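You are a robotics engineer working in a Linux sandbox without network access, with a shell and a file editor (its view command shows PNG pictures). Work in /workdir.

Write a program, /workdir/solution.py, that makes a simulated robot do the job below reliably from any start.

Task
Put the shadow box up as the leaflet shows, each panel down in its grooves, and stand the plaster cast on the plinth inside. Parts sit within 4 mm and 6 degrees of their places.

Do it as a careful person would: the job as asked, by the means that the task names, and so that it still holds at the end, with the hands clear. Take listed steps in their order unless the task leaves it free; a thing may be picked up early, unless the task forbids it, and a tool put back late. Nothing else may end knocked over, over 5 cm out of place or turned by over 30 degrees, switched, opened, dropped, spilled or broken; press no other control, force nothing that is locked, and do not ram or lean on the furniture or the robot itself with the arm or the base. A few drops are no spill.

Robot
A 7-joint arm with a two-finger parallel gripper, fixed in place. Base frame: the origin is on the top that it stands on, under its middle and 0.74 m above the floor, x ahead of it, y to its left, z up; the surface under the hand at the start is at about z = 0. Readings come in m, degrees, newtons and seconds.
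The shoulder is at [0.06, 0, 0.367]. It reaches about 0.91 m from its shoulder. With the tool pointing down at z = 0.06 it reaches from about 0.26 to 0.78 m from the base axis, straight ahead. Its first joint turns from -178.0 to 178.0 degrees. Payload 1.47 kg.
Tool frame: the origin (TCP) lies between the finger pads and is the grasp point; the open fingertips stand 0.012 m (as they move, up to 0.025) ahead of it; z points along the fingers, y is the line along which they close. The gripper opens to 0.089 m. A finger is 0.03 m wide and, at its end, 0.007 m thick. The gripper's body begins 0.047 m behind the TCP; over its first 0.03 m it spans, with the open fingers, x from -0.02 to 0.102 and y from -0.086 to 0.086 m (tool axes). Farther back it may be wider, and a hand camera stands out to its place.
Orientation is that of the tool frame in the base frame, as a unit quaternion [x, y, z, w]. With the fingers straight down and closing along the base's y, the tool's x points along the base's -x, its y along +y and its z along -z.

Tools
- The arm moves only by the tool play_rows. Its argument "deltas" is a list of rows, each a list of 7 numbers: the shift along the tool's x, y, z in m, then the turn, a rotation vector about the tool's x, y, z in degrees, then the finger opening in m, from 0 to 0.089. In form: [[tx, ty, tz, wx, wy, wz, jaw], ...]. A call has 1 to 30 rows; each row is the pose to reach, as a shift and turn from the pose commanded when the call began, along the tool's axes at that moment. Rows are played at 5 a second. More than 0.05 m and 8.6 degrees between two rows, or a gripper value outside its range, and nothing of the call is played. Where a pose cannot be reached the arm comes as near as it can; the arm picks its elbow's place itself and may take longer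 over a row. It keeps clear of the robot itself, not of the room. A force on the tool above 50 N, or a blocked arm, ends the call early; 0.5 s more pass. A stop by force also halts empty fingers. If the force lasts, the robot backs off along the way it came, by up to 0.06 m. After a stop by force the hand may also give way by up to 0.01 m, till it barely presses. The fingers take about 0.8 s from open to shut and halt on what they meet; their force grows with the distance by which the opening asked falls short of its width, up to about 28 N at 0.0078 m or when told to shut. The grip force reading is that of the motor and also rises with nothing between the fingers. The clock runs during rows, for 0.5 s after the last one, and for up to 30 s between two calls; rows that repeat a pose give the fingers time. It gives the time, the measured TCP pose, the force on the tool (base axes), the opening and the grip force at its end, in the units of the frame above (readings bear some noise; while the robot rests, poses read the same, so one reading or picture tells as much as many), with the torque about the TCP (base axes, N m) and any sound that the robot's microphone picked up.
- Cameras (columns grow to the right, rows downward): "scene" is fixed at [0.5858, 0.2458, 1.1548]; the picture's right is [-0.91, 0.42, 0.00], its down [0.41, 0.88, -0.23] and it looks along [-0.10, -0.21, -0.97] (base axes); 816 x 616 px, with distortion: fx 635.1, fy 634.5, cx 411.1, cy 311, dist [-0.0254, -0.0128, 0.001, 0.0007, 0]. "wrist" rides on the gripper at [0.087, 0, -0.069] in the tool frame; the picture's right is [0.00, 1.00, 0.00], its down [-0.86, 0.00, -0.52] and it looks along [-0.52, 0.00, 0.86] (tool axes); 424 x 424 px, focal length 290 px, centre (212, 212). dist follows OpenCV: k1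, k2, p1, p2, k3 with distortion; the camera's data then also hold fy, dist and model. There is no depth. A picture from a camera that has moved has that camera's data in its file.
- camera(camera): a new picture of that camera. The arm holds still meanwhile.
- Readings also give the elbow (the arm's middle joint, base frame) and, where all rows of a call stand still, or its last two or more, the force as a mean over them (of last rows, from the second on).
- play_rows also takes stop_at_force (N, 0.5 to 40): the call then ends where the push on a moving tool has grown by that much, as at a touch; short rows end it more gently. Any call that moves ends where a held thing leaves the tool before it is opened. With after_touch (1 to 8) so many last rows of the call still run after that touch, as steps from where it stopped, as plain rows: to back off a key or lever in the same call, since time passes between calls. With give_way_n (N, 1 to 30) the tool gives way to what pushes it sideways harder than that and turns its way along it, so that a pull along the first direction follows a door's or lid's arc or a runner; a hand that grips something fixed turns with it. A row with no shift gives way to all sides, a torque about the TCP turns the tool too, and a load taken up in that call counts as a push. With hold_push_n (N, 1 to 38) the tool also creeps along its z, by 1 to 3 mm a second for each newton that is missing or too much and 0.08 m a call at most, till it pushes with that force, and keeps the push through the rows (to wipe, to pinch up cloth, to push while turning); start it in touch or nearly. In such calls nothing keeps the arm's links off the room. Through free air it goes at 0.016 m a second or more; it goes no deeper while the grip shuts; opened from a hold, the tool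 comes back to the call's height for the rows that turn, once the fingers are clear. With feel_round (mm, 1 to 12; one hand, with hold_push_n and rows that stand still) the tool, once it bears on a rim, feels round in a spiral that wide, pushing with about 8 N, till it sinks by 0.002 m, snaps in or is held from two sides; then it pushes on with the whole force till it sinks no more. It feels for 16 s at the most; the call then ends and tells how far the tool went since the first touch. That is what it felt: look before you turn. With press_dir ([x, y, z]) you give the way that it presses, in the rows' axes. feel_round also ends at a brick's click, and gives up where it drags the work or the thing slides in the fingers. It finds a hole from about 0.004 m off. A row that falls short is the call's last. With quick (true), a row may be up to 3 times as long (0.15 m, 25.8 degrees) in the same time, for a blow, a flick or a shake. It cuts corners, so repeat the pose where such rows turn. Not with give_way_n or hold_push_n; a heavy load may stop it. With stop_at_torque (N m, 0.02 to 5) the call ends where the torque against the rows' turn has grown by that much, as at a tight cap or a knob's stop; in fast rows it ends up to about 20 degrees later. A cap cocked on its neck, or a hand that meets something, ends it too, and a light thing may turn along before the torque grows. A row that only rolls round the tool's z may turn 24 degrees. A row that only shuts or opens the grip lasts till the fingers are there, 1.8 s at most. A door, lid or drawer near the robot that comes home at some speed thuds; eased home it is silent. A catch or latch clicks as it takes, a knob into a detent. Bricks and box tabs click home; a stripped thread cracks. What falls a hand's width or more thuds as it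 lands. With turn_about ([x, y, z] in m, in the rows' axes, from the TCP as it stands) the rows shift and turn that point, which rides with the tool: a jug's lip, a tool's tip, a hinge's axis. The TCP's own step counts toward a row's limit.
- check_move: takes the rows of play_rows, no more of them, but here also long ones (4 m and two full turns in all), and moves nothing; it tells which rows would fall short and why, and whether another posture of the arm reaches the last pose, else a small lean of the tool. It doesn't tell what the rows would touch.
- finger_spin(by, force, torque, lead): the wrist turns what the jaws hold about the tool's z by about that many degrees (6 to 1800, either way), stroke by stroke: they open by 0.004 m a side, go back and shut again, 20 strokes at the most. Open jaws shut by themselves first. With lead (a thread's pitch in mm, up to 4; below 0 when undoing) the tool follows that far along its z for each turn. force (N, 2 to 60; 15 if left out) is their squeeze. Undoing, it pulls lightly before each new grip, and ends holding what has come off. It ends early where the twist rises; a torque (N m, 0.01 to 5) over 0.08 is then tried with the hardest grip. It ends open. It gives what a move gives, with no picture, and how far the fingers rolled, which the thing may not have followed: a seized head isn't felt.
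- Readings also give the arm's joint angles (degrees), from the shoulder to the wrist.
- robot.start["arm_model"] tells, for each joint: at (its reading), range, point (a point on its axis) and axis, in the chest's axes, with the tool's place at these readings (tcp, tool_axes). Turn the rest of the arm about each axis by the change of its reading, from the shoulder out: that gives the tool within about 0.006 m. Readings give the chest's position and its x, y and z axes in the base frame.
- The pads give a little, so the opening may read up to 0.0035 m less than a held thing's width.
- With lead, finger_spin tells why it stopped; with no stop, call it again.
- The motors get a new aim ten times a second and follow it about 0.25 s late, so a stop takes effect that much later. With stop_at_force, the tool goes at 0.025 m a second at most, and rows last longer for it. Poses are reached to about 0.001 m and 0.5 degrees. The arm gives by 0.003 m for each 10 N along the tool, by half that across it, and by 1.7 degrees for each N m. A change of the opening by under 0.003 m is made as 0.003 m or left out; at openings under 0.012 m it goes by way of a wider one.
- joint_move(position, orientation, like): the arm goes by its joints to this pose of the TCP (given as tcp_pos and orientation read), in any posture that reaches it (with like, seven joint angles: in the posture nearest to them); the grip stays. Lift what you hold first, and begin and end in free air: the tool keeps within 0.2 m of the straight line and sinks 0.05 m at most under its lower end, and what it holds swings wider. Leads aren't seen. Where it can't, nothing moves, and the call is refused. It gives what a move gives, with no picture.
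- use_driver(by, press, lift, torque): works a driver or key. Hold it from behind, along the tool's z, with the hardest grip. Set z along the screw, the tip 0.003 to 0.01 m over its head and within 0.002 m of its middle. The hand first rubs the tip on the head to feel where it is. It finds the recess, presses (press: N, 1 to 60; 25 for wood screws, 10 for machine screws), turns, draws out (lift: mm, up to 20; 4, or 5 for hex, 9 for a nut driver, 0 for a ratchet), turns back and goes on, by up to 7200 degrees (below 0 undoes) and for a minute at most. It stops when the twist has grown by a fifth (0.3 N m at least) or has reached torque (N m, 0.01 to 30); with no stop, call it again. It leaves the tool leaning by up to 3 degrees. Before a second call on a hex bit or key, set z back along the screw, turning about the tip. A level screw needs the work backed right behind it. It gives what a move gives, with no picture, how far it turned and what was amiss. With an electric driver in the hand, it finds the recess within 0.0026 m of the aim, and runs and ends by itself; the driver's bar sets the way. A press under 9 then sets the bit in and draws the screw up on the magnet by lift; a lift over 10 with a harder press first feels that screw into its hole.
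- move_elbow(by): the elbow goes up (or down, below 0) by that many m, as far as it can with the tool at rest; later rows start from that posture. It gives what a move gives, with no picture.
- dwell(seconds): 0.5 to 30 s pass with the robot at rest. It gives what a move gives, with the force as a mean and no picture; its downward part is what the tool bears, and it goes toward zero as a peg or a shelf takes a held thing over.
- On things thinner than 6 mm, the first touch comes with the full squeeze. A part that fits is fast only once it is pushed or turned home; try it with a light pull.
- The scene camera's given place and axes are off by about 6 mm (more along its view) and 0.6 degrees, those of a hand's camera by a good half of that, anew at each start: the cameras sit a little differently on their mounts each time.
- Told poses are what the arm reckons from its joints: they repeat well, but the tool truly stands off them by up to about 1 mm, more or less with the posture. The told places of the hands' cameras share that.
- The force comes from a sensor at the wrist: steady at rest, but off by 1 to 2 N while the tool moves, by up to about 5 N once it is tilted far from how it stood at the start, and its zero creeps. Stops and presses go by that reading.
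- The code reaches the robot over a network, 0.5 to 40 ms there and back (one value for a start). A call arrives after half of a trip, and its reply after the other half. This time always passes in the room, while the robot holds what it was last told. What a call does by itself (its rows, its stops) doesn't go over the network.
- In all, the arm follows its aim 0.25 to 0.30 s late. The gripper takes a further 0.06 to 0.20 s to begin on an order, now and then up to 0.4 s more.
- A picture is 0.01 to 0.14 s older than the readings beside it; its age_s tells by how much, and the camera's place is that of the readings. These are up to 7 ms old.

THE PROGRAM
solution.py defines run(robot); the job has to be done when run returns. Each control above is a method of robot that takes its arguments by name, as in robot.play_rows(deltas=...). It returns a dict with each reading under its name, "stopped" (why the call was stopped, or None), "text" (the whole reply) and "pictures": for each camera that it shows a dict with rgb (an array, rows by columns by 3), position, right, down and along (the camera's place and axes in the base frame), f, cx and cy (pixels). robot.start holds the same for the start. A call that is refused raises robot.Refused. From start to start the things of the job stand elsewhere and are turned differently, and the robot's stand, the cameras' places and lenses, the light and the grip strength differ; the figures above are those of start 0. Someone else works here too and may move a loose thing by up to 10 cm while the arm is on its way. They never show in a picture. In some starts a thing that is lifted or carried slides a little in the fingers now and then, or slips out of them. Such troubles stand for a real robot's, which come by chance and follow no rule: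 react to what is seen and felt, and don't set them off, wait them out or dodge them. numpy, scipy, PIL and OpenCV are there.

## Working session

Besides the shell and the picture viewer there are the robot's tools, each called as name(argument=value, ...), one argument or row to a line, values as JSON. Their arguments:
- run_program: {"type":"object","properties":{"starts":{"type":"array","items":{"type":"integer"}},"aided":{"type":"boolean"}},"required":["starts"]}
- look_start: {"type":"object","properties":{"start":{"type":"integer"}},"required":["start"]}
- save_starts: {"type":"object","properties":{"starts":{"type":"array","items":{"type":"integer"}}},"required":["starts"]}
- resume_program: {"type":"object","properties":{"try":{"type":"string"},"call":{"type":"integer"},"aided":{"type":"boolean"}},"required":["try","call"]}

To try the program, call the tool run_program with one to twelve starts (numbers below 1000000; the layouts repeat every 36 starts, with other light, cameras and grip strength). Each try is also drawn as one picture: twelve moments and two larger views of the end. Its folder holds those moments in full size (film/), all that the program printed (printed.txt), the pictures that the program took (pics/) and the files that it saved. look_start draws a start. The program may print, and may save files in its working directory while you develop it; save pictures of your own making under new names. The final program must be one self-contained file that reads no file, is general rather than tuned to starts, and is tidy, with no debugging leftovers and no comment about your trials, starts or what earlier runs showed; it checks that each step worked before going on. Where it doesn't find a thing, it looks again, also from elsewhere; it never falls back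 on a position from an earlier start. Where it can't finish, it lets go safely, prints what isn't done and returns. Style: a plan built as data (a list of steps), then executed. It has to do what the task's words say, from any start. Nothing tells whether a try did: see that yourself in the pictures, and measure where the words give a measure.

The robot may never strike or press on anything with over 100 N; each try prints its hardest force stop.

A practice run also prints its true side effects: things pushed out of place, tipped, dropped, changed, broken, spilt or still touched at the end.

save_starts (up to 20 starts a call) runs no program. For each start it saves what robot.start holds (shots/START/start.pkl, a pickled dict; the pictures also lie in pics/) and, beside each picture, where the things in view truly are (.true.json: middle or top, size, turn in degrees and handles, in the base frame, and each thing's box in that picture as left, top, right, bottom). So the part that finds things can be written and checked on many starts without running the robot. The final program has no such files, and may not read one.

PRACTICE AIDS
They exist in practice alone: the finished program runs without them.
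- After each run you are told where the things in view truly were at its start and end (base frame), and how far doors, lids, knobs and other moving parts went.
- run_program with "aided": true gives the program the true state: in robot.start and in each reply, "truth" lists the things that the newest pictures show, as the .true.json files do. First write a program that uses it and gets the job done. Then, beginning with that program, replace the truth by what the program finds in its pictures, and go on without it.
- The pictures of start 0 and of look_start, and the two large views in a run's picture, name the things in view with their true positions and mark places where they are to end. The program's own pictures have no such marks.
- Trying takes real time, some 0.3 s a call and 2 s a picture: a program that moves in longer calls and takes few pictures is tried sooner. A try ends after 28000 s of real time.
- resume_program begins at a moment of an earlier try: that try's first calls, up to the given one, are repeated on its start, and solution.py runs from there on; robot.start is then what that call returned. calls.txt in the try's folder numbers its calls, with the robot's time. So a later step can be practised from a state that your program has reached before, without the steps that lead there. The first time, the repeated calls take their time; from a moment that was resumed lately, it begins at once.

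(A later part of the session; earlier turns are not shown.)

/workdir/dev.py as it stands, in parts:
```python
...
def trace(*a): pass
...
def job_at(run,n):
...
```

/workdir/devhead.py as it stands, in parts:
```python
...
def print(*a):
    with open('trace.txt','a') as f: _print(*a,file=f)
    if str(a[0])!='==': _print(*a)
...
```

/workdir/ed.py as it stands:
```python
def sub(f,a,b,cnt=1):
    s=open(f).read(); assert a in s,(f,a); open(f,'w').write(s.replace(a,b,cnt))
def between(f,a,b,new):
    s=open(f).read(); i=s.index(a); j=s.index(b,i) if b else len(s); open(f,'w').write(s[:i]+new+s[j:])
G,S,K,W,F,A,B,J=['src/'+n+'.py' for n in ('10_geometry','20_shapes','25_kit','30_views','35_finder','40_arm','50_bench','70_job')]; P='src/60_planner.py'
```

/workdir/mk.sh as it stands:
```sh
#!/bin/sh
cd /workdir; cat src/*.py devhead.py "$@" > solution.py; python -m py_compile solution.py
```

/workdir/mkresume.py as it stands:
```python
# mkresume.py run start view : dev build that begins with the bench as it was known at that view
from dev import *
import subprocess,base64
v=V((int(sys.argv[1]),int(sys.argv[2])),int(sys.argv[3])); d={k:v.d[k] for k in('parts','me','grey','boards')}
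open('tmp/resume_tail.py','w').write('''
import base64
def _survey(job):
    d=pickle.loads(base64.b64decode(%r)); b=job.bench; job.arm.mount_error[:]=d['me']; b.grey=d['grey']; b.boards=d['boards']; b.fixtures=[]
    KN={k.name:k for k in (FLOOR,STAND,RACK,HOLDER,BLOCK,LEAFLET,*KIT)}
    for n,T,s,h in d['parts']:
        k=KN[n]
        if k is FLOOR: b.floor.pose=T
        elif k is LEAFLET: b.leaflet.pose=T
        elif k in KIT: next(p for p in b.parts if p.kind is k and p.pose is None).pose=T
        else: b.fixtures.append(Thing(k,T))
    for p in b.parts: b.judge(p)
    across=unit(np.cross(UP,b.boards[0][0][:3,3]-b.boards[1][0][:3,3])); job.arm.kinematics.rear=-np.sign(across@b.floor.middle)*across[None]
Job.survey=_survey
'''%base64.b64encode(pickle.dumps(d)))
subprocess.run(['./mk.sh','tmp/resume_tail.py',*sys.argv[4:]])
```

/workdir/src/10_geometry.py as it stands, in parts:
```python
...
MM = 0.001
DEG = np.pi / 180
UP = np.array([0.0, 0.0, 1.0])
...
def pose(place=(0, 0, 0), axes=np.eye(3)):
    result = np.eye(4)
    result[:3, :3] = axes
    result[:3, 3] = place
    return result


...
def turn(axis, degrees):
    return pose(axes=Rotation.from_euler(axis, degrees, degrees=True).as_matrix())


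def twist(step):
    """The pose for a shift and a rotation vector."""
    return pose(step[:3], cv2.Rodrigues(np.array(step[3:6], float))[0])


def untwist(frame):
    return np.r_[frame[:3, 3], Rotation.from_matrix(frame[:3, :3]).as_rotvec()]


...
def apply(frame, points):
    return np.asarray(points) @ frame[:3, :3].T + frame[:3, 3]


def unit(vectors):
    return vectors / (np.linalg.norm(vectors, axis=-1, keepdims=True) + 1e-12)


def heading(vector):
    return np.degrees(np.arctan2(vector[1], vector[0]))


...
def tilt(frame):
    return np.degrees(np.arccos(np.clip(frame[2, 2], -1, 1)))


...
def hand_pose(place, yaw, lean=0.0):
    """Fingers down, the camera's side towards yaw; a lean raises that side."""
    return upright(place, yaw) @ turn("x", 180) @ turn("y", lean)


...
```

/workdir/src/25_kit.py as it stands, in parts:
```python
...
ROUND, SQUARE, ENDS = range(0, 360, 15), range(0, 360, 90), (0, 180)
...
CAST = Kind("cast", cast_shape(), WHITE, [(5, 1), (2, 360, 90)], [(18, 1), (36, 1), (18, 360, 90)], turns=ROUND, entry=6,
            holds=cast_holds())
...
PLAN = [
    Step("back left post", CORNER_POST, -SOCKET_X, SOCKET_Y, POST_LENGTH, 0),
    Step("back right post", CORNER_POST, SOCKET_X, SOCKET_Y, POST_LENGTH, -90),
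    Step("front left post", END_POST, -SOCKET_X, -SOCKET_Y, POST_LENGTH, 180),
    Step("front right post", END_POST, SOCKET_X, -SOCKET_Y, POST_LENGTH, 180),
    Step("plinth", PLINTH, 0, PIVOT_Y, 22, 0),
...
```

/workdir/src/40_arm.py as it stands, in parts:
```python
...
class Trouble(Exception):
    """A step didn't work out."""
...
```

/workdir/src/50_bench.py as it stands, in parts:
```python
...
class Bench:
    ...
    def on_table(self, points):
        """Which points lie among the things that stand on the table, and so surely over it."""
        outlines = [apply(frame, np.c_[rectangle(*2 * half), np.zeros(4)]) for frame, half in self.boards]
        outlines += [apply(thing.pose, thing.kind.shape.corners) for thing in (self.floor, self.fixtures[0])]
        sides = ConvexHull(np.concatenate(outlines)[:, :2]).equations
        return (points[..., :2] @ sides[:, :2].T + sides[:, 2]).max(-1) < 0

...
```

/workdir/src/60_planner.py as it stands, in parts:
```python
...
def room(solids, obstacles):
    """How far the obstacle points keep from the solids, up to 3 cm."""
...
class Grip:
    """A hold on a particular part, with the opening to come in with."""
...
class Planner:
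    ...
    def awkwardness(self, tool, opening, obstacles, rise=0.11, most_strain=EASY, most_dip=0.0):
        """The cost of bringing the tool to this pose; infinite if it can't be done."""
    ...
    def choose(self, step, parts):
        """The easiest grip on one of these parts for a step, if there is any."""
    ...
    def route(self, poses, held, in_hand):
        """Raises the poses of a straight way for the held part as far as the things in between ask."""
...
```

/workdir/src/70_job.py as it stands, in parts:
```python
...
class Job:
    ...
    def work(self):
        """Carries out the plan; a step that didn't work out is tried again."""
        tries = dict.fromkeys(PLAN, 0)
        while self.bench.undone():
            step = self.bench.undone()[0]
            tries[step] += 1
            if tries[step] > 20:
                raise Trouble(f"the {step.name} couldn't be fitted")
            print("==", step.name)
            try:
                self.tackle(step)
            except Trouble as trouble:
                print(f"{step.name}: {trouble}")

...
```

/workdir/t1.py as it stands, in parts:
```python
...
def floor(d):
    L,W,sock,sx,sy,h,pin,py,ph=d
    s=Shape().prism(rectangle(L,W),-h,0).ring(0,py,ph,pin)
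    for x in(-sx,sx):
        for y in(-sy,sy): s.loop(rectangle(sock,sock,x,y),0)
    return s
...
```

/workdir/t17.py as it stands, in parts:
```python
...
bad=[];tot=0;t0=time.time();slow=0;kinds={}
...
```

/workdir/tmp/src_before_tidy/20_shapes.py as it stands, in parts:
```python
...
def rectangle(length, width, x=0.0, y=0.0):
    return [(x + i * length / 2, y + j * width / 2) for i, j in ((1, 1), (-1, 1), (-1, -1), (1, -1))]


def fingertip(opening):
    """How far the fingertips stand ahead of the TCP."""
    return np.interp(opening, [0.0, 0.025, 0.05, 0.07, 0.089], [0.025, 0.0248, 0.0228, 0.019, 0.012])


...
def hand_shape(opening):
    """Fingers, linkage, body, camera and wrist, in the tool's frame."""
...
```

```bash
cd /workdir; export OMP_NUM_THREADS=1 OPENBLAS_NUM_THREADS=1; grep -n "trace(" src/60_planner.py; cat > tmp/e.py <<'EOF'
import sys; sys.path.insert(0,'.')
from ed import *
between(P,'    def clearing(self, part):','    def route(','''    def ways_out(self, part, obstacles):
        """Straight ways along which a part can be dragged, first those that leave most room for a grip on it."""
        shape, frame = part.solid
        skin = apply(frame, part.kind.skin)
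        beside = obstacles[obstacles[:, 2] > skin[:, 2].min() + 5 * MM]
        grips = [Grip(part, hold, 4 * MM) for hold in part.kind.holds]
        hands = [(hand_shape(round(grip.opening, 3)), grip.tool()) for grip in grips if grip.tool()[2, 2] < -0.6]
        nearby = obstacles[np.linalg.norm(obstacles - part.middle, axis=1) < 0.45]
        least, ways = min(room([part.solid], beside), 4 * MM) - MM, []
        axis = heading(frame[:3, np.ptp(part.kind.skin, axis=0).argmax()])
        for yaw in ENDS if part.kind is CAST else range(0, 360, 18):
            for step in range(1, 21):
                way = 0.01 * step * turn("z", axis + yaw)[:3, 0]
                for_part = room([(shape, pose(way) @ frame)], beside)
                if for_part < least or not self.bench.on_table(part.middle + way):
                    break
                if step in (3, 5, 7, 10, 13, 16, 20):
                    for_hand = max((room([(hand, pose(way) @ tool)], nearby) for hand, tool in hands[::len(hands) // 10 + 1]), default=0)
                    stretch = max(0, abs(np.hypot(*(part.middle + way)[:2]) - 0.5) - 0.17)
                    ways.append((0.001 * step + 0.3 * stretch - 3 * np.clip(for_hand, 0, 0.012) - 0.3 * for_part, way))
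        return [way for _, way in sorted(ways, key=lambda way: way[0])]

    def clearing(self, part):
        """The tool's pose on top of a part that lies in a tight spot, and the way along which to drag it out."""
        skin, obstacles = apply(part.pose, part.kind.skin), self.bench.obstacles(part)
        tippy = tilt(part.pose) < 10 and np.ptp(skin[:, 2]) > 0.06
        ways = [] if tippy else self.ways_out(part, obstacles)
        length = np.ptp(part.kind.skin, axis=0)
        extent = max(0, length.max() / 2 - 0.025) * part.pose[:3, length.argmax()] * (part.kind is not CAST)
        pads = np.c_[rectangle(0.03, 0.014), np.full(4, fingertip(0))]
        for ways, lean in itertools.product((ways[:6], ways[6:30:4]), (0, 20, 35, 50)):
            for way in ways:
                options = []
                for aside, share, yaw in itertools.product((0, 90, -90) if lean else (0,), (0, 0.5, -0.5, 1, -1), range(0, 360, 30)):
                    leaning = twist(np.r_[0, 0, 0, lean * DEG * turn("z", heading(way) + aside)[:3, 1]])
                    tool, spot = leaning @ hand_pose((0, 0, 0), heading(way) + yaw), part.middle + share * extent
                    tips = apply(tool, pads)
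                    spot[2] = skin[np.hypot(*(skin - spot)[:, :2].T) < 0.012, 2].max(initial=spot[2])
                    tool = pose(spot - tips[tips[:, 2] < tips[:, 2].min() + 2 * MM].mean(0)) @ tool
                    cost = self.awkwardness(tool, 0, obstacles) + 2 * abs(share)
                    path = [(hand_shape(0), pose(s * way) @ tool) for s in np.linspace(0, 1, 10)]
                    if np.isfinite(cost) and room(path, obstacles) > 2 * MM:
                        options.append((cost + self.awkwardness(pose(way) @ tool, 0, obstacles), tool))
                cost, tool = min(options, key=lambda option: option[0], default=(np.inf, None))
                if np.isfinite(cost):
                    trace("drag", tool, way / MM)
                    return tool, way
        part.pose = None
        raise Trouble(f"there is no way to take the {part.kind.name}")

''')
between('t17.py','        try: j.planner.clearing','        bad.append','''        c=''
        for _ in range(3):
            t1=time.time()
            try: tool,way=j.planner.clearing(p); c+=' drag%.0f'%(np.linalg.norm(way)*1000); p.pose=pose(way)@p.pose
            except Trouble: c+=' NONE'; break
            finally: slow=max(slow,time.time()-t1)
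            if j.planner.choose(step,[p]): c+=' ok'; break
''')
EOF
python tmp/e.py; cat > t18.py <<'EOF'
from dev import *
import time
run=(int(sys.argv[1]),int(sys.argv[2])); step=PLAN[int(sys.argv[3])]
for n in map(int,sys.argv[4:]):
    j,v=job_at(run,n); b=j.bench
    across=unit(np.cross(UP,b.boards[0][0][:3,3]-b.boards[1][0][:3,3])); j.arm.kinematics.rear=-np.sign(across@b.floor.middle)*across[None]
    p=[p for p in b.parts if p.kind is step.kind and not p.step][0]
    for _ in range(3):
        t=time.time(); g=j.planner.choose(step,[p]); print(n,p.middle*1000, g and (g.hold.cost,untwist(g.hold.on_part)/U,g.opening))
        if g: break
        try: tool,way=j.planner.clearing(p); print('   drag',untwist(tool)/U,way*1000,time.time()-t); p.pose=pose(way)@p.pose
        except Trouble: print('   NONE',time.time()-t); break
EOF
timeout 575 sh -c 'python t18.py 61 385 1 22 27 32; python t17.py "back right post" fall 5 x; python t17.py "front right post" fall 5 x; python t17.py plinth up 6 x'
```

```text
129:        trace("choose", float(least), best and best.hold.way_in, best and best.opening, best and best.hold.direct)
156:        trace("berth", float(least), best, len(places))
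22 [266.53 -50.83  19.99] None
   drag [ 191.63  -63.12   60.11   41.77 -159.3   -20.64] [-15.28 -25.82   0.  ] 5.6484739780426025
22 [251.25 -76.64  19.99] None
   drag [ 250.73  -71.12   60.55 -122.16  111.18   21.54] [99.56  9.38  0.  ] 9.848548412322998
22 [350.81 -67.26  19.99] (6.0, array([  17.32,   -0.  ,  -20.  ,   -0.  , -120.  ,   -0.  ]), 0.04)
27 [256.51 -69.47  17.41] None
   drag [ 322.58  -58.68   62.48 -111.41 -120.58  -19.64] [99.69  7.89  0.  ] 8.623079299926758
27 [356.19 -61.58  17.41] (6.0, array([  17.32,   -0.  ,  -20.  ,   -0.  , -120.  ,   -0.  ]), 0.04)
32 [268.72 -74.87  13.62] None
   drag [ 268.74  -76.84   51.53    0.69 -177.19  -31.24] [199.99   1.57   0.  ] 10.250366687774658
32 [468.71 -73.3   13.62] (6.0, array([  17.32,   -0.  ,  -20.  ,   -0.  , -120.  ,   -0.  ]), 0.04)
(53, 349) [228. -12.  18.] gap 4  drag30 drag30 drag30
(53, 349) [221.  -1.  18.] gap 2  drag200 ok
(55, 355) [284. -80.  18.] gap 2  drag100 ok
(56, 364) [ 379. -124.   12.] gap 8  drag30 ok
back right post fall 4 of 7 {' drag30 drag30 drag30': 1, ' drag200 ok': 1, (18, False): 1, ' drag100 ok': 1, ' drag30 ok': 1, (17, False): 1, (16, False): 1} 44s slowest 6.3
(53, 354) [279. -54.  12.] gap 11  drag50 ok
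front right post fall 1 of 5 {(17, False): 2, ' drag50 ok': 1, (16, False): 2} 10s slowest 3.6
(53, 353) [377.  19.  18.] gap 3  drag50 ok
(55, 361) [210. 405.  17.] gap 4  drag70 ok
(56, 364) [463. 150.  16.] gap 3  drag70 ok
plinth up 3 of 3 {' drag50 ok': 1, ' drag70 ok': 2} 23s slowest 3.7
```

```bash
cd /workdir; awk '$2>120 && $2<131' runs/061_start385/calls.txt; python mkresume.py 61 385 19
```

```text
67 122.9 s play_rows
68 124.3 s play_rows
69 125.3 s play_rows
70 127.3 s joint_move
71 129.3 s joint_move
```

resume_program(
  try="061_start385",
  call=69,
)

```text
start 385: the program ran to its end; ended at 737 s after 350 calls; force stops 0; side effects: none; picture: runs/062_start385/film.png
truly, at the start (base frame, m): stage floor middle [0.318, -0.227, 0.014], turned 91.0 degrees; corner post middle [0.447, -0.661, 0.099], turned 86.0 degrees; corner post middle [0.318, -0.65, 0.099], turned 86.0 degrees; end post middle [0.382, -0.656, 0.099], turned 86.0 degrees; end post middle [0.253, -0.645, 0.099], turned 86.0 degrees; back panel middle [0.315, 0.158, 0.083], turned 180.0 degrees; side panel middle [0.315, 0.068, 0.083], turned 180.0 degrees; side panel middle [0.315, -0.022, 0.083], turned 180.0 degrees; tie rail middle [0.496, -0.424, 0.011], turned 87.0 degrees; tie rail middle [0.414, -0.545, 0.011], turned 167.0 degrees; roof shade middle [0.343, -0.458, 0.017], turned 176.0 degrees; turning plinth middle [0.478, -0.019, 0.017], turned 112.0 degrees; plaster cast middle [0.508, 0.076, 0.052], turned 104.0 degrees; leaflet middle [0.021, -0.435, 0.133], turned 87.0 degrees; parts board middle [0.336, -0.548, 0.011], turned 86.0 degrees
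truly, at the end (base frame, m): stage floor middle [0.318, -0.227, 0.014], turned 91.0 degrees; corner post middle [0.244, -0.119, 0.096], turned 2.0 degrees; corner post middle [0.248, -0.339, 0.096], turned 91.0 degrees; end post middle [0.388, -0.116, 0.096], turned -89.0 degrees; end post middle [0.392, -0.336, 0.096], turned -89.0 degrees; back panel middle [0.246, -0.23, 0.093], turned 91.0 degrees; side panel middle [0.321, -0.337, 0.093], turned 1.0 degrees; side panel middle [0.316, -0.118, 0.093], turned -179.0 degrees; tie rail middle [0.316, -0.118, 0.173], turned 1.0 degrees; tie rail middle [0.321, -0.338, 0.173], turned -179.0 degrees; roof shade middle [0.263, -0.229, 0.181], turned 91.0 degrees; turning plinth middle [0.33, -0.227, 0.029], turned 83.0 degrees; plaster cast middle [0.33, -0.227, 0.08], turned 134.0 degrees; leaflet middle [0.021, -0.435, 0.133], turned 87.0 degrees; parts board middle [0.355, 0.07, 0.014], turned 90.0 degrees
```

```bash
cd /workdir; grep "drag\|choose\|find\|set down\|down:" runs/062_start385/trace.txt | head -24 | cut -c1-130; ./mk.sh
```

```text
  t135 v2 find: corner post 1.5978 [339.08 -42.19 7.29 71.97 78.31 71.45]
  t135 v2 choose: inf None None None
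  t141 v3 choose: inf None None None
  t141 v3 drag: [ 191.24 -63.16 59.51 41.57 -159.37 -20.67] [-15.34 -25.78   0.  ]
  t141 v3 drag: [ 191.24 -63.16 59.51 41.57 -159.37 -20.67] [-15.34 -25.78   0.  ]
  t173 v7 find: corner post 1.3722 [337.71 -38.21 16.67 65.65 75.16 76. ]
  t173 v7 choose: inf None None None
  t179 v8 choose: inf None None None
  t179 v8 drag: [ 191.34 -66.38 59.87 45.95 -157.82 -20.05] [-13.87 -26.6    0.  ]
  t179 v8 drag: [ 191.34 -66.38 59.87 45.95 -157.82 -20.05] [-13.87 -26.6    0.  ]
  t209 v12 find: corner post 1.6720 [333.52 -79.25 14.07 74.43 58.99 71.12]
  t209 v12 choose: inf None None None
  t218 v13 choose: inf None None None
  t218 v13 drag: [ 329.35 -86.46 57.11 -159.33 -15.42 2.72] [98.14 19.18  0.  ]
  t218 v13 drag: [ 329.35 -86.46 57.11 -159.33 -15.42 2.72] [98.14 19.18  0.  ]
  t249 v17 find: corner post 1.6994 [200.4 -74.52 33.61 65.33 -63.29 -77.62]
  t249 v17 choose: inf None None None
  t256 v18 choose: inf None None None
  t256 v18 drag: [ 341.89 -74.96 59.34 -130.28 102.96 22.97] [68.1  16.18  0.  ]
  t256 v18 drag: [ 341.89 -74.96 59.34 -130.28 102.96 22.97] [68.1  16.18  0.  ]
  t285 v22 find: corner post 1.7165 [354.7 -77.23 20.15 67.6 68.23 68.61]
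  t285 v22 choose: inf None None None
  t291 v23 choose: inf None None None
  t291 v23 drag: [ 280.74 -77.06 50.59 -160. 1.13 -0.2 ] [129.99  -1.83  -0.  ]
```

run_program(
  starts=[387,388,389,390,391,392],
)

```text
start 387: the program ran to its end; ended at 500 s after 300 calls; force stops 0; side effects: none; picture: runs/063_start387/film.png
truly, at the start (base frame, m): stage floor middle [0.393, -0.178, 0.014], turned 90.0 degrees; corner post middle [0.463, -0.618, 0.099], turned 81.0 degrees; corner post middle [0.335, -0.597, 0.099], turned 81.0 degrees; end post middle [0.399, -0.607, 0.099], turned 81.0 degrees; end post middle [0.27, -0.587, 0.099], turned 81.0 degrees; back panel middle [0.324, 0.228, 0.083], turned 177.0 degrees; side panel middle [0.319, 0.138, 0.083], turned 177.0 degrees; side panel middle [0.315, 0.048, 0.083], turned 177.0 degrees; tie rail middle [0.323, -0.532, 0.011], turned -175.0 degrees; tie rail middle [0.383, -0.485, 0.011], turned 171.0 degrees; roof shade middle [0.376, -0.407, 0.017], turned 171.0 degrees; turning plinth middle [0.522, 0.081, 0.015], turned -105.0 degrees; plaster cast middle [0.507, 0.002, 0.052], turned 108.0 degrees
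truly, at the end (base frame, m): stage floor middle [0.393, -0.178, 0.014], turned 90.0 degrees; corner post middle [0.321, -0.067, 0.096], turned -1.0 degrees; corner post middle [0.32, -0.287, 0.096], turned 90.0 degrees; end post middle [0.464, -0.288, 0.096], turned -90.0 degrees; end post middle [0.465, -0.068, 0.096], turned -90.0 degrees; back panel middle [0.32, -0.177, 0.093], turned -90.0 degrees; side panel middle [0.393, -0.287, 0.093], turned 180.0 degrees; side panel middle [0.393, -0.068, 0.093], turned 180.0 degrees; tie rail middle [0.393, -0.288, 0.173], turned 0.0 degrees; tie rail middle [0.394, -0.068, 0.173], turned 0.0 degrees; roof shade middle [0.337, -0.178, 0.181], turned 90.0 degrees; turning plinth middle [0.405, -0.177, 0.029], turned -27.0 degrees; plaster cast middle [0.405, -0.177, 0.08], turned -163.0 degrees; parts board middle [0.359, 0.138, 0.014], turned 87.0 degrees

start 388: the program ran to its end; ended at 495 s after 299 calls; force stops 0; side effects: none; picture: runs/063_start388/film.png
truly, at the start (base frame, m): stage floor middle [0.361, -0.256, 0.014], turned -91.0 degrees; corner post middle [0.466, -0.653, 0.099], turned 90.0 degrees; corner post middle [0.336, -0.654, 0.099], turned 90.0 degrees; end post middle [0.401, -0.654, 0.099], turned 90.0 degrees; end post middle [0.271, -0.655, 0.099], turned 90.0 degrees; back panel middle [0.338, 0.133, 0.083], turned 178.0 degrees; side panel middle [0.335, 0.043, 0.083], turned 178.0 degrees; side panel middle [0.333, -0.047, 0.083], turned 178.0 degrees; tie rail middle [0.365, -0.592, 0.011], turned -180.0 degrees; tie rail middle [0.365, -0.536, 0.011], turned -180.0 degrees; roof shade middle [0.344, -0.46, 0.017], turned -180.0 degrees; turning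 plinth middle [0.519, -0.012, 0.017], turned -130.0 degrees; plaster cast middle [0.5, 0.144, 0.052], turned 135.0 degrees; parts board middle [0.345, -0.55, 0.011], turned 90.0 degrees
truly, at the end (base frame, m): stage floor middle [0.36, -0.256, 0.014], turned -91.0 degrees; corner post middle [0.431, -0.367, 0.096], turned 179.0 degrees; corner post middle [0.434, -0.147, 0.096], turned -91.0 degrees; end post middle [0.287, -0.365, 0.096], turned 89.0 degrees; end post middle [0.29, -0.145, 0.096], turned 89.0 degrees; side panel middle [0.363, -0.147, 0.093], turned 179.0 degrees; side panel middle [0.359, -0.367, 0.093], turned 179.0 degrees; tie rail middle [0.359, -0.367, 0.173], turned -1.0 degrees; tie rail middle [0.362, -0.147, 0.173], turned 179.0 degrees; roof shade middle [0.417, -0.258, 0.181], turned -91.0 degrees; turning plinth middle [0.348, -0.256, 0.029], turned 49.0 degrees; plaster cast middle [0.349, -0.257, 0.08], turned 58.0 degrees; parts board middle [0.345, -0.55, 0.011], turned 90.0 degrees

start 389: the program ran to its end; ended at 465 s after 290 calls; force stops 0; side effects: none; picture: runs/063_start389/film.png
truly, at the start (base frame, m): stage floor middle [0.392, -0.236, 0.014], turned -8.0 degrees; corner post middle [0.469, -0.627, 0.099], turned 90.0 degrees; corner post middle [0.339, -0.628, 0.099], turned 90.0 degrees; end post middle [0.404, -0.628, 0.099], turned 90.0 degrees; end post middle [0.274, -0.629, 0.099], turned 90.0 degrees; back panel middle [0.315, 0.158, 0.083], turned 180.0 degrees; side panel middle [0.315, 0.068, 0.083], turned 180.0 degrees; side panel middle [0.315, -0.022, 0.083], turned 180.0 degrees; tie rail middle [0.518, -0.52, 0.005], turned 90.0 degrees; tie rail middle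 [0.368, -0.51, 0.011], turned -180.0 degrees; roof shade middle [0.347, -0.434, 0.017], turned -180.0 degrees; turning plinth middle [0.434, -0.046, 0.017], turned 130.0 degrees; plaster cast middle [0.501, 0.147, 0.052], turned -138.0 degrees; parts board middle [0.355, 0.07, 0.014], turned 90.0 degrees
truly, at the end (base frame, m): stage floor middle [0.393, -0.237, 0.014], turned -8.0 degrees; corner post middle [0.512, -0.181, 0.096], turned -97.0 degrees; corner post middle [0.294, -0.15, 0.096], turned -8.0 degrees; end post middle [0.491, -0.324, 0.096], turned 171.0 degrees; end post middle [0.273, -0.292, 0.096], turned 172.0 degrees; side panel middle [0.283, -0.221, 0.093], turned -98.0 degrees; side panel middle [0.501, -0.253, 0.093], turned -99.0 degrees; tie rail middle [0.502, -0.252, 0.173], turned 81.0 degrees; tie rail middle [0.284, -0.221, 0.173], turned -98.0 degrees; roof shade middle [0.401, -0.182, 0.181], turned -8.0 degrees; turning plinth middle [0.39, -0.248, 0.029], turned 137.0 degrees; plaster cast middle [0.391, -0.248, 0.08], turned -146.0 degrees; parts board middle [0.355, 0.07, 0.014], turned 90.0 degrees

start 390: the program ran to its end; ended at 623 s after 386 calls; force stops 0; side effects: none; picture: runs/063_start390/film.png
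truly, at the start (base frame, m): stage floor middle [0.329, 0.128, 0.014], turned -131.0 degrees; corner post middle [0.72, -0.089, 0.099], turned 132.0 degrees; corner post middle [0.623, -0.175, 0.099], turned 132.0 degrees; end post middle [0.671, -0.132, 0.099], turned 132.0 degrees; end post middle [0.574, -0.218, 0.099], turned 132.0 degrees; back panel middle [0.041, 0.406, 0.083], turned -136.0 degrees; side panel middle [0.104, 0.342, 0.083], turned -136.0 degrees; side panel middle [0.167, 0.277, 0.083], turned -136.0 degrees; tie rail middle [0.526, -0.256, 0.011], turned 145.0 degrees; tie rail middle [0.627, -0.026, 0.011], turned -160.0 degrees; roof shade middle [0.501, -0.023, 0.017], turned -138.0 degrees; turning plinth middle [0.293, 0.417, 0.017], turned -144.0 degrees; plaster cast middle [0.175, 0.451, 0.052], turned 131.0 degrees; parts board middle [0.131, 0.371, 0.014], turned 134.0 degrees
truly, at the end (base frame, m): stage floor middle [0.329, 0.128, 0.014], turned -131.0 degrees; corner post middle [0.456, 0.165, 0.096], turned -131.0 degrees; corner post middle [0.312, -0.002, 0.096], turned 138.0 degrees; end post middle [0.347, 0.259, 0.096], turned 49.0 degrees; end post middle [0.203, 0.093, 0.096], turned 49.0 degrees; side panel middle [0.401, 0.212, 0.093], turned 139.0 degrees; side panel middle [0.257, 0.045, 0.093], turned 139.0 degrees; tie rail middle [0.258, 0.046, 0.173], turned -41.0 degrees; tie rail middle [0.402, 0.212, 0.173], turned 139.0 degrees; roof shade middle [0.373, 0.092, 0.181], turned -131.0 degrees; turning plinth middle [0.32, 0.137, 0.029], turned -153.0 degrees; plaster cast middle [0.321, 0.137, 0.08], turned 21.0 degrees; parts board middle [0.561, -0.09, 0.011], turned 132.0 degrees
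plaster cast: the cast has been moved
left tie rail: the tie rail slipped out of the fingers

start 391: the program ran to its end; ended at 485 s after 301 calls; force stops 0; side effects: none; picture: runs/063_start391/film.png
truly, at the start (base frame, m): stage floor middle [0.325, -0.244, 0.014], turned 60.0 degrees; corner post middle [0.452, -0.668, 0.099], turned 87.0 degrees; corner post middle [0.322, -0.66, 0.099], turned 87.0 degrees; end post middle [0.387, -0.664, 0.099], turned 87.0 degrees; end post middle [0.257, -0.656, 0.099], turned 87.0 degrees; back panel middle [0.315, 0.155, 0.083], turned -178.0 degrees; side panel middle [0.318, 0.065, 0.083], turned -178.0 degrees; side panel middle [0.322, -0.025, 0.083], turned -178.0 degrees; tie rail middle [0.259, -0.601, 0.011], turned -14.0 degrees; tie rail middle [0.359, -0.544, 0.011], turned 177.0 degrees; roof shade middle [0.344, -0.467, 0.017], turned 177.0 degrees; turning plinth middle [0.521, -0.018, 0.016], turned -28.0 degrees; plaster cast middle [0.232, 0.275, 0.023], turned -174.0 degrees; leaflet middle [0.024, -0.468, 0.133], turned 101.0 degrees; parts board middle [0.338, -0.557, 0.011], turned 87.0 degrees
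truly, at the end (base frame, m): stage floor middle [0.325, -0.244, 0.014], turned 60.0 degrees; corner post middle [0.317, -0.113, 0.096], turned -30.0 degrees; corner post middle [0.208, -0.304, 0.096], turned 60.0 degrees; end post middle [0.443, -0.185, 0.096], turned -120.0 degrees; end post middle [0.333, -0.375, 0.096], turned -120.0 degrees; side panel middle [0.271, -0.34, 0.093], turned -30.0 degrees; side panel middle [0.381, -0.149, 0.093], turned 150.0 degrees; tie rail middle [0.38, -0.148, 0.173], turned 150.0 degrees; tie rail middle [0.27, -0.339, 0.173], turned -30.0 degrees; roof shade middle [0.277, -0.216, 0.181], turned 60.0 degrees; turning plinth middle [0.336, -0.25, 0.029], turned 48.0 degrees; plaster cast middle [0.336, -0.25, 0.08], turned -101.0 degrees; leaflet middle [0.024, -0.468, 0.133], turned 101.0 degrees

start 392: the program ran to its end; ended at 474 s after 289 calls; force stops 0; side effects: none; picture: runs/063_start392/film.png
truly, at the start (base frame, m): stage floor middle [0.379, -0.229, 0.014], turned 88.0 degrees; corner post middle [0.457, -0.629, 0.099], turned 90.0 degrees; corner post middle [0.327, -0.628, 0.099], turned 90.0 degrees; end post middle [0.392, -0.629, 0.099], turned 90.0 degrees; end post middle [0.262, -0.628, 0.099], turned 90.0 degrees; back panel middle [0.324, 0.153, 0.083], turned 180.0 degrees; side panel middle [0.324, 0.063, 0.083], turned 180.0 degrees; side panel middle [0.323, -0.027, 0.083], turned 180.0 degrees; tie rail middle [0.518, -0.412, 0.005], turned -93.0 degrees; tie rail middle [0.28, -0.533, 0.011], turned -30.0 degrees; roof shade middle [0.338, -0.435, 0.017], turned 180.0 degrees; turning plinth middle [0.453, -0.014, 0.017], turned -46.0 degrees; plaster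 cast middle [0.494, 0.115, 0.052], turned 52.0 degrees; parts board middle [0.364, 0.065, 0.014], turned 90.0 degrees
truly, at the end (base frame, m): stage floor middle [0.379, -0.229, 0.014], turned 88.0 degrees; corner post middle [0.311, -0.117, 0.096], turned -2.0 degrees; corner post middle [0.303, -0.337, 0.096], turned 88.0 degrees; end post middle [0.455, -0.123, 0.096], turned -92.0 degrees; end post middle [0.446, -0.342, 0.096], turned -92.0 degrees; side panel middle [0.375, -0.339, 0.093], turned 178.0 degrees; side panel middle [0.384, -0.12, 0.093], turned 178.0 degrees; tie rail middle [0.384, -0.12, 0.173], turned 177.0 degrees; tie rail middle [0.374, -0.339, 0.173], turned -2.0 degrees; roof shade middle [0.323, -0.228, 0.181], turned 88.0 degrees; turning plinth middle [0.391, -0.229, 0.029], turned -80.0 degrees; plaster cast middle [0.39, -0.229, 0.08], turned 139.0 degrees; parts board middle [0.364, 0.065, 0.014], turned 90.0 degrees
```

```bash
cd /workdir; sed -i '/trace("drag", tool, way \/ MM)/d' src/60_planner.py; sed -i 's/if tries\[step\] > 20:/if tries[step] > 30:/' src/70_job.py; grep -n '"drag"\|tries\[step\] >' src/*.py; ./mk.sh
```

```text
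src/70_job.py:303:        trace("drag", tool, way / MM)
src/70_job.py:515:            if tries[step] > 30:
```

run_program(
  starts=[393,394,395,396,397,398],
)

```text
start 393: the program ran to its end; ended at 493 s after 300 calls; force stops 0; side effects: none; picture: runs/064_start393/film.png
truly, at the start (base frame, m): stage floor middle [0.387, -0.206, 0.014], turned 180.0 degrees; corner post middle [0.492, -0.647, 0.099], turned 91.0 degrees; corner post middle [0.362, -0.649, 0.099], turned 91.0 degrees; end post middle [0.427, -0.648, 0.099], turned 91.0 degrees; end post middle [0.297, -0.65, 0.099], turned 91.0 degrees; back panel middle [0.314, 0.199, 0.083], turned -175.0 degrees; side panel middle [0.322, 0.109, 0.083], turned -175.0 degrees; side panel middle [0.329, 0.019, 0.083], turned -175.0 degrees; tie rail middle [0.391, -0.587, 0.011], turned -179.0 degrees; tie rail middle [0.21, -0.493, 0.01], turned -83.0 degrees; roof shade middle [0.368, -0.455, 0.017], turned -179.0 degrees; turning plinth middle [0.443, 0.035, 0.017], turned -163.0 degrees; plaster cast middle [0.296, 0.16, 0.052], turned -177.0 degrees; parts board middle [0.37, -0.545, 0.011], turned 91.0 degrees; leaflet middle [0.031, -0.475, 0.133], turned 102.0 degrees
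truly, at the end (base frame, m): stage floor middle [0.388, -0.206, 0.014], turned 180.0 degrees; corner post middle [0.277, -0.278, 0.096], turned 89.0 degrees; corner post middle [0.497, -0.279, 0.096], turned 180.0 degrees; end post middle [0.278, -0.133, 0.096], turned 0.0 degrees; end post middle [0.498, -0.135, 0.096], turned 0.0 degrees; side panel middle [0.497, -0.206, 0.093], turned 90.0 degrees; side panel middle [0.278, -0.205, 0.093], turned 90.0 degrees; tie rail middle [0.498, -0.207, 0.173], turned 90.0 degrees; tie rail middle [0.278, -0.205, 0.173], turned 90.0 degrees; roof shade middle [0.388, -0.263, 0.181], turned 180.0 degrees; turning plinth middle [0.388, -0.194, 0.029], turned -119.0 degrees; plaster cast middle [0.388, -0.195, 0.08], turned 2.0 degrees; parts board middle [0.37, -0.545, 0.011], turned 91.0 degrees

start 394: the program ran to its end; ended at 559 s after 361 calls; force stops 0; side effects: none; picture: runs/064_start394/film.png
truly, at the start (base frame, m): stage floor middle [0.369, 0.082, 0.014], turned 67.0 degrees; corner post middle [0.789, -0.157, 0.099], turned 121.0 degrees; corner post middle [0.678, -0.224, 0.099], turned 121.0 degrees; end post middle [0.733, -0.19, 0.099], turned 121.0 degrees; end post middle [0.622, -0.257, 0.099], turned 121.0 degrees; back panel middle [0.095, 0.373, 0.083], turned -139.0 degrees; side panel middle [0.154, 0.305, 0.083], turned -139.0 degrees; side panel middle [0.214, 0.237, 0.083], turned -139.0 degrees; tie rail middle [0.615, -0.2, 0.011], turned 30.0 degrees; tie rail middle [0.668, -0.122, 0.011], turned -148.0 degrees; roof shade middle [0.586, -0.052, 0.017], turned -149.0 degrees; turning plinth middle [0.349, 0.352, 0.017], turned 117.0 degrees; plaster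 cast middle [0.077, 0.302, 0.052], turned 36.0 degrees; parts board middle [0.183, 0.333, 0.014], turned 131.0 degrees
truly, at the end (base frame, m): stage floor middle [0.369, 0.082, 0.014], turned 67.0 degrees; corner post middle [0.346, 0.212, 0.096], turned -23.0 degrees; corner post middle [0.259, 0.01, 0.096], turned 67.0 degrees; end post middle [0.478, 0.155, 0.096], turned -113.0 degrees; end post middle [0.391, -0.047, 0.096], turned -114.0 degrees; side panel middle [0.326, -0.019, 0.093], turned 157.0 degrees; side panel middle [0.412, 0.183, 0.093], turned -24.0 degrees; tie rail middle [0.413, 0.184, 0.173], turned 157.0 degrees; tie rail middle [0.326, -0.018, 0.173], turned 157.0 degrees; roof shade middle [0.318, 0.105, 0.181], turned 67.0 degrees; turning plinth middle [0.38, 0.078, 0.029], turned 176.0 degrees; plaster cast middle [0.38, 0.078, 0.08], turned 132.0 degrees; parts board middle [0.183, 0.333, 0.014], turned 131.0 degrees
right tie rail: the tie rail slipped out of the fingers

start 395: the program ran to its end; ended at 547 s after 346 calls; force stops 0; side effects: none; picture: runs/064_start395/film.png
truly, at the start (base frame, m): stage floor middle [0.352, -0.227, 0.014], turned -105.0 degrees; corner post middle [0.46, -0.627, 0.099], turned 90.0 degrees; corner post middle [0.33, -0.627, 0.099], turned 90.0 degrees; end post middle [0.395, -0.627, 0.099], turned 90.0 degrees; end post middle [0.265, -0.627, 0.099], turned 90.0 degrees; back panel middle [0.315, 0.158, 0.083], turned 180.0 degrees; side panel middle [0.315, 0.068, 0.083], turned 180.0 degrees; side panel middle [0.315, -0.022, 0.083], turned 180.0 degrees; tie rail middle [0.361, -0.565, 0.011], turned 180.0 degrees; tie rail middle [0.519, -0.455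, 0.005], turned 87.0 degrees; roof shade middle [0.341, -0.433, 0.017], turned 180.0 degrees; turning plinth middle [0.485, 0.023, 0.017], turned -76.0 degrees; plaster cast middle [0.153, 0.264, 0.023], turned 124.0 degrees; parts board middle [0.341, -0.523, 0.011], turned 90.0 degrees; parts board middle [0.355, 0.07, 0.014], turned 90.0 degrees
truly, at the end (base frame, m): stage floor middle [0.352, -0.227, 0.014], turned -105.0 degrees; corner post middle [0.392, -0.353, 0.096], turned 165.0 degrees; corner post middle [0.451, -0.141, 0.096], turned -106.0 degrees; end post middle [0.253, -0.314, 0.096], turned 74.0 degrees; end post middle [0.312, -0.102, 0.096], turned 75.0 degrees; back panel middle [0.421, -0.247, 0.093], turned 75.0 degrees; side panel middle [0.382, -0.121, 0.093], turned 165.0 degrees; tie rail middle [0.381, -0.121, 0.173], turned -16.0 degrees; tie rail middle [0.322, -0.333, 0.173], turned -15.0 degrees; roof shade middle [0.407, -0.243, 0.181], turned -105.0 degrees; turning plinth middle [0.341, -0.224, 0.029], turned -107.0 degrees; plaster cast middle [0.341, -0.224, 0.08], turned 153.0 degrees; parts board middle [0.341, -0.523, 0.011], turned 90.0 degrees
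red panel: the red panel isn't where it was

start 396: the program ran to its end; ended at 583 s after 368 calls; force stops 0; side effects: none; picture: runs/064_start396/film.png
truly, at the start (base frame, m): stage floor middle [0.412, 0.066, 0.014], turned 59.0 degrees; corner post middle [0.797, -0.126, 0.099], turned 136.0 degrees; corner post middle [0.707, -0.219, 0.099], turned 136.0 degrees; end post middle [0.752, -0.173, 0.099], turned 136.0 degrees; end post middle [0.661, -0.265, 0.099], turned 136.0 degrees; back panel middle [0.104, 0.353, 0.083], turned -137.0 degrees; side panel middle [0.166, 0.287, 0.083], turned -137.0 degrees; side panel middle [0.227, 0.221, 0.083], turned -137.0 degrees; tie rail middle [0.7, -0.138, 0.011], turned 46.0 degrees; tie rail middle [0.643, -0.115, 0.011], turned -134.0 degrees; roof shade middle [0.575, -0.076, 0.017], turned -134.0 degrees; turning plinth middle [0.35, 0.37, 0.017], turned 143.0 degrees; plaster cast middle [0.222, 0.497, 0.052], turned 5.0 degrees; parts board middle [0.193, 0.316, 0.014], turned 133.0 degrees
truly, at the end (base frame, m): stage floor middle [0.412, 0.066, 0.014], turned 59.0 degrees; corner post middle [0.406, 0.197, 0.096], turned -31.0 degrees; corner post middle [0.294, 0.008, 0.096], turned 59.0 degrees; end post middle [0.53, 0.124, 0.096], turned -121.0 degrees; end post middle [0.417, -0.065, 0.096], turned -121.0 degrees; side panel middle [0.356, -0.029, 0.093], turned 149.0 degrees; side panel middle [0.469, 0.16, 0.093], turned -31.0 degrees; tie rail middle [0.467, 0.16, 0.173], turned 149.0 degrees; tie rail middle [0.356, -0.029, 0.173], turned 149.0 degrees; roof shade middle [0.364, 0.094, 0.181], turned 59.0 degrees; turning plinth middle [0.421, 0.06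, 0.029], turned -99.0 degrees; plaster cast middle [0.422, 0.059, 0.08], turned 64.0 degrees; parts board middle [0.193, 0.316, 0.014], turned 133.0 degrees
back right post: the corner post slipped out of the fingers

start 397: the program ran to its end; ended at 508 s after 317 calls; force stops 0; side effects: none; picture: runs/064_start397/film.png
truly, at the start (base frame, m): stage floor middle [0.434, 0.099, 0.014], turned 112.0 degrees; corner post middle [0.794, -0.132, 0.099], turned 138.0 degrees; corner post middle [0.707, -0.229, 0.099], turned 138.0 degrees; end post middle [0.751, -0.181, 0.099], turned 138.0 degrees; end post middle [0.664, -0.277, 0.099], turned 138.0 degrees; back panel middle [0.121, 0.366, 0.083], turned -134.0 degrees; side panel middle [0.186, 0.304, 0.083], turned -134.0 degrees; side panel middle [0.251, 0.242, 0.083], turned -134.0 degrees; tie rail middle [0.705, -0.172, 0.011], turned -130.0 degrees; tie rail middle [0.741, -0.022, 0.009], turned -31.0 degrees; roof shade middle [0.57, -0.092, 0.017], turned -132.0 degrees; turning plinth middle [0.244, 0.49, 0.017], turned 126.0 degrees; plaster cast middle [0.274, 0.397, 0.052], turned 47.0 degrees; leaflet middle [0.35, -0.337, 0.133], turned 119.0 degrees; parts board middle [0.637, -0.152, 0.011], turned 138.0 degrees
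truly, at the end (base frame, m): stage floor middle [0.434, 0.099, 0.014], turned 112.0 degrees; corner post middle [0.325, 0.174, 0.096], turned 22.0 degrees; corner post middle [0.408, -0.03, 0.096], turned 112.0 degrees; end post middle [0.458, 0.228, 0.096], turned -68.0 degrees; end post middle [0.542, 0.025, 0.096], turned -68.0 degrees; back panel middle [0.366, 0.073, 0.093], turned -68.0 degrees; side panel middle [0.476, -0.002, 0.093], turned -158.0 degrees; side panel middle [0.393, 0.201, 0.093], turned -158.0 degrees; tie rail middle [0.392, 0.201, 0.173], turned -157.0 degrees; tie rail middle [0.474, -0.002, 0.173], turned -158.0 degrees; roof shade middle [0.382, 0.079, 0.181], turned 112.0 degrees; turning plinth middle [0.445, 0.104, 0.029], turned -4.0 degrees; plaster cast middle [0.445, 0.104, 0.08], turned 160.0 degrees; parts board middle [0.212, 0.335, 0.014], turned 136.0 degrees

start 398: the program ran to its end; ended at 524 s after 319 calls; force stops 0; side effects: none; picture: runs/064_start398/film.png
truly, at the start (base frame, m): stage floor middle [0.431, 0.097, 0.014], turned 133.0 degrees; corner post middle [0.78, -0.105, 0.099], turned 140.0 degrees; corner post middle [0.696, -0.204, 0.099], turned 140.0 degrees; end post middle [0.738, -0.155, 0.099], turned 140.0 degrees; end post middle [0.653, -0.254, 0.099], turned 140.0 degrees; back panel middle [0.111, 0.341, 0.083], turned -132.0 degrees; side panel middle [0.178, 0.281, 0.083], turned -132.0 degrees; side panel middle [0.245, 0.221, 0.083], turned -132.0 degrees; tie rail middle [0.561, -0.256, 0.011], turned -39.0 degrees; tie rail middle [0.662, -0.089, 0.011], turned 58.0 degrees; roof shade middle [0.555, -0.071, 0.017], turned -130.0 degrees; turning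 plinth middle [0.311, 0.421, 0.017], turned -15.0 degrees; plaster cast middle [0.229, 0.477, 0.052], turned 86.0 degrees; leaflet middle [0.308, -0.301, 0.133], turned 147.0 degrees; parts board middle [0.623, -0.129, 0.011], turned 140.0 degrees
truly, at the end (base frame, m): stage floor middle [0.431, 0.097, 0.014], turned 133.0 degrees; corner post middle [0.303, 0.129, 0.096], turned 43.0 degrees; corner post middle [0.452, -0.033, 0.096], turned 132.0 degrees; end post middle [0.558, 0.065, 0.096], turned -47.0 degrees; end post middle [0.409, 0.226, 0.096], turned -48.0 degrees; side panel middle [0.506, 0.016, 0.093], turned 43.0 degrees; tie rail middle [0.356, 0.178, 0.173], turned 42.0 degrees; tie rail middle [0.505, 0.015, 0.173], turned -138.0 degrees; roof shade middle [0.389, 0.059, 0.181], turned 133.0 degrees; turning plinth middle [0.439, 0.105, 0.029], turned 119.0 degrees; plaster cast middle [0.439, 0.105, 0.08], turned -145.0 degrees; parts board middle [0.203, 0.312, 0.014], turned 138.0 degrees; leaflet middle [0.308, -0.301, 0.133], turned 147.0 degrees
plaster cast: the cast slipped out of the fingers
```

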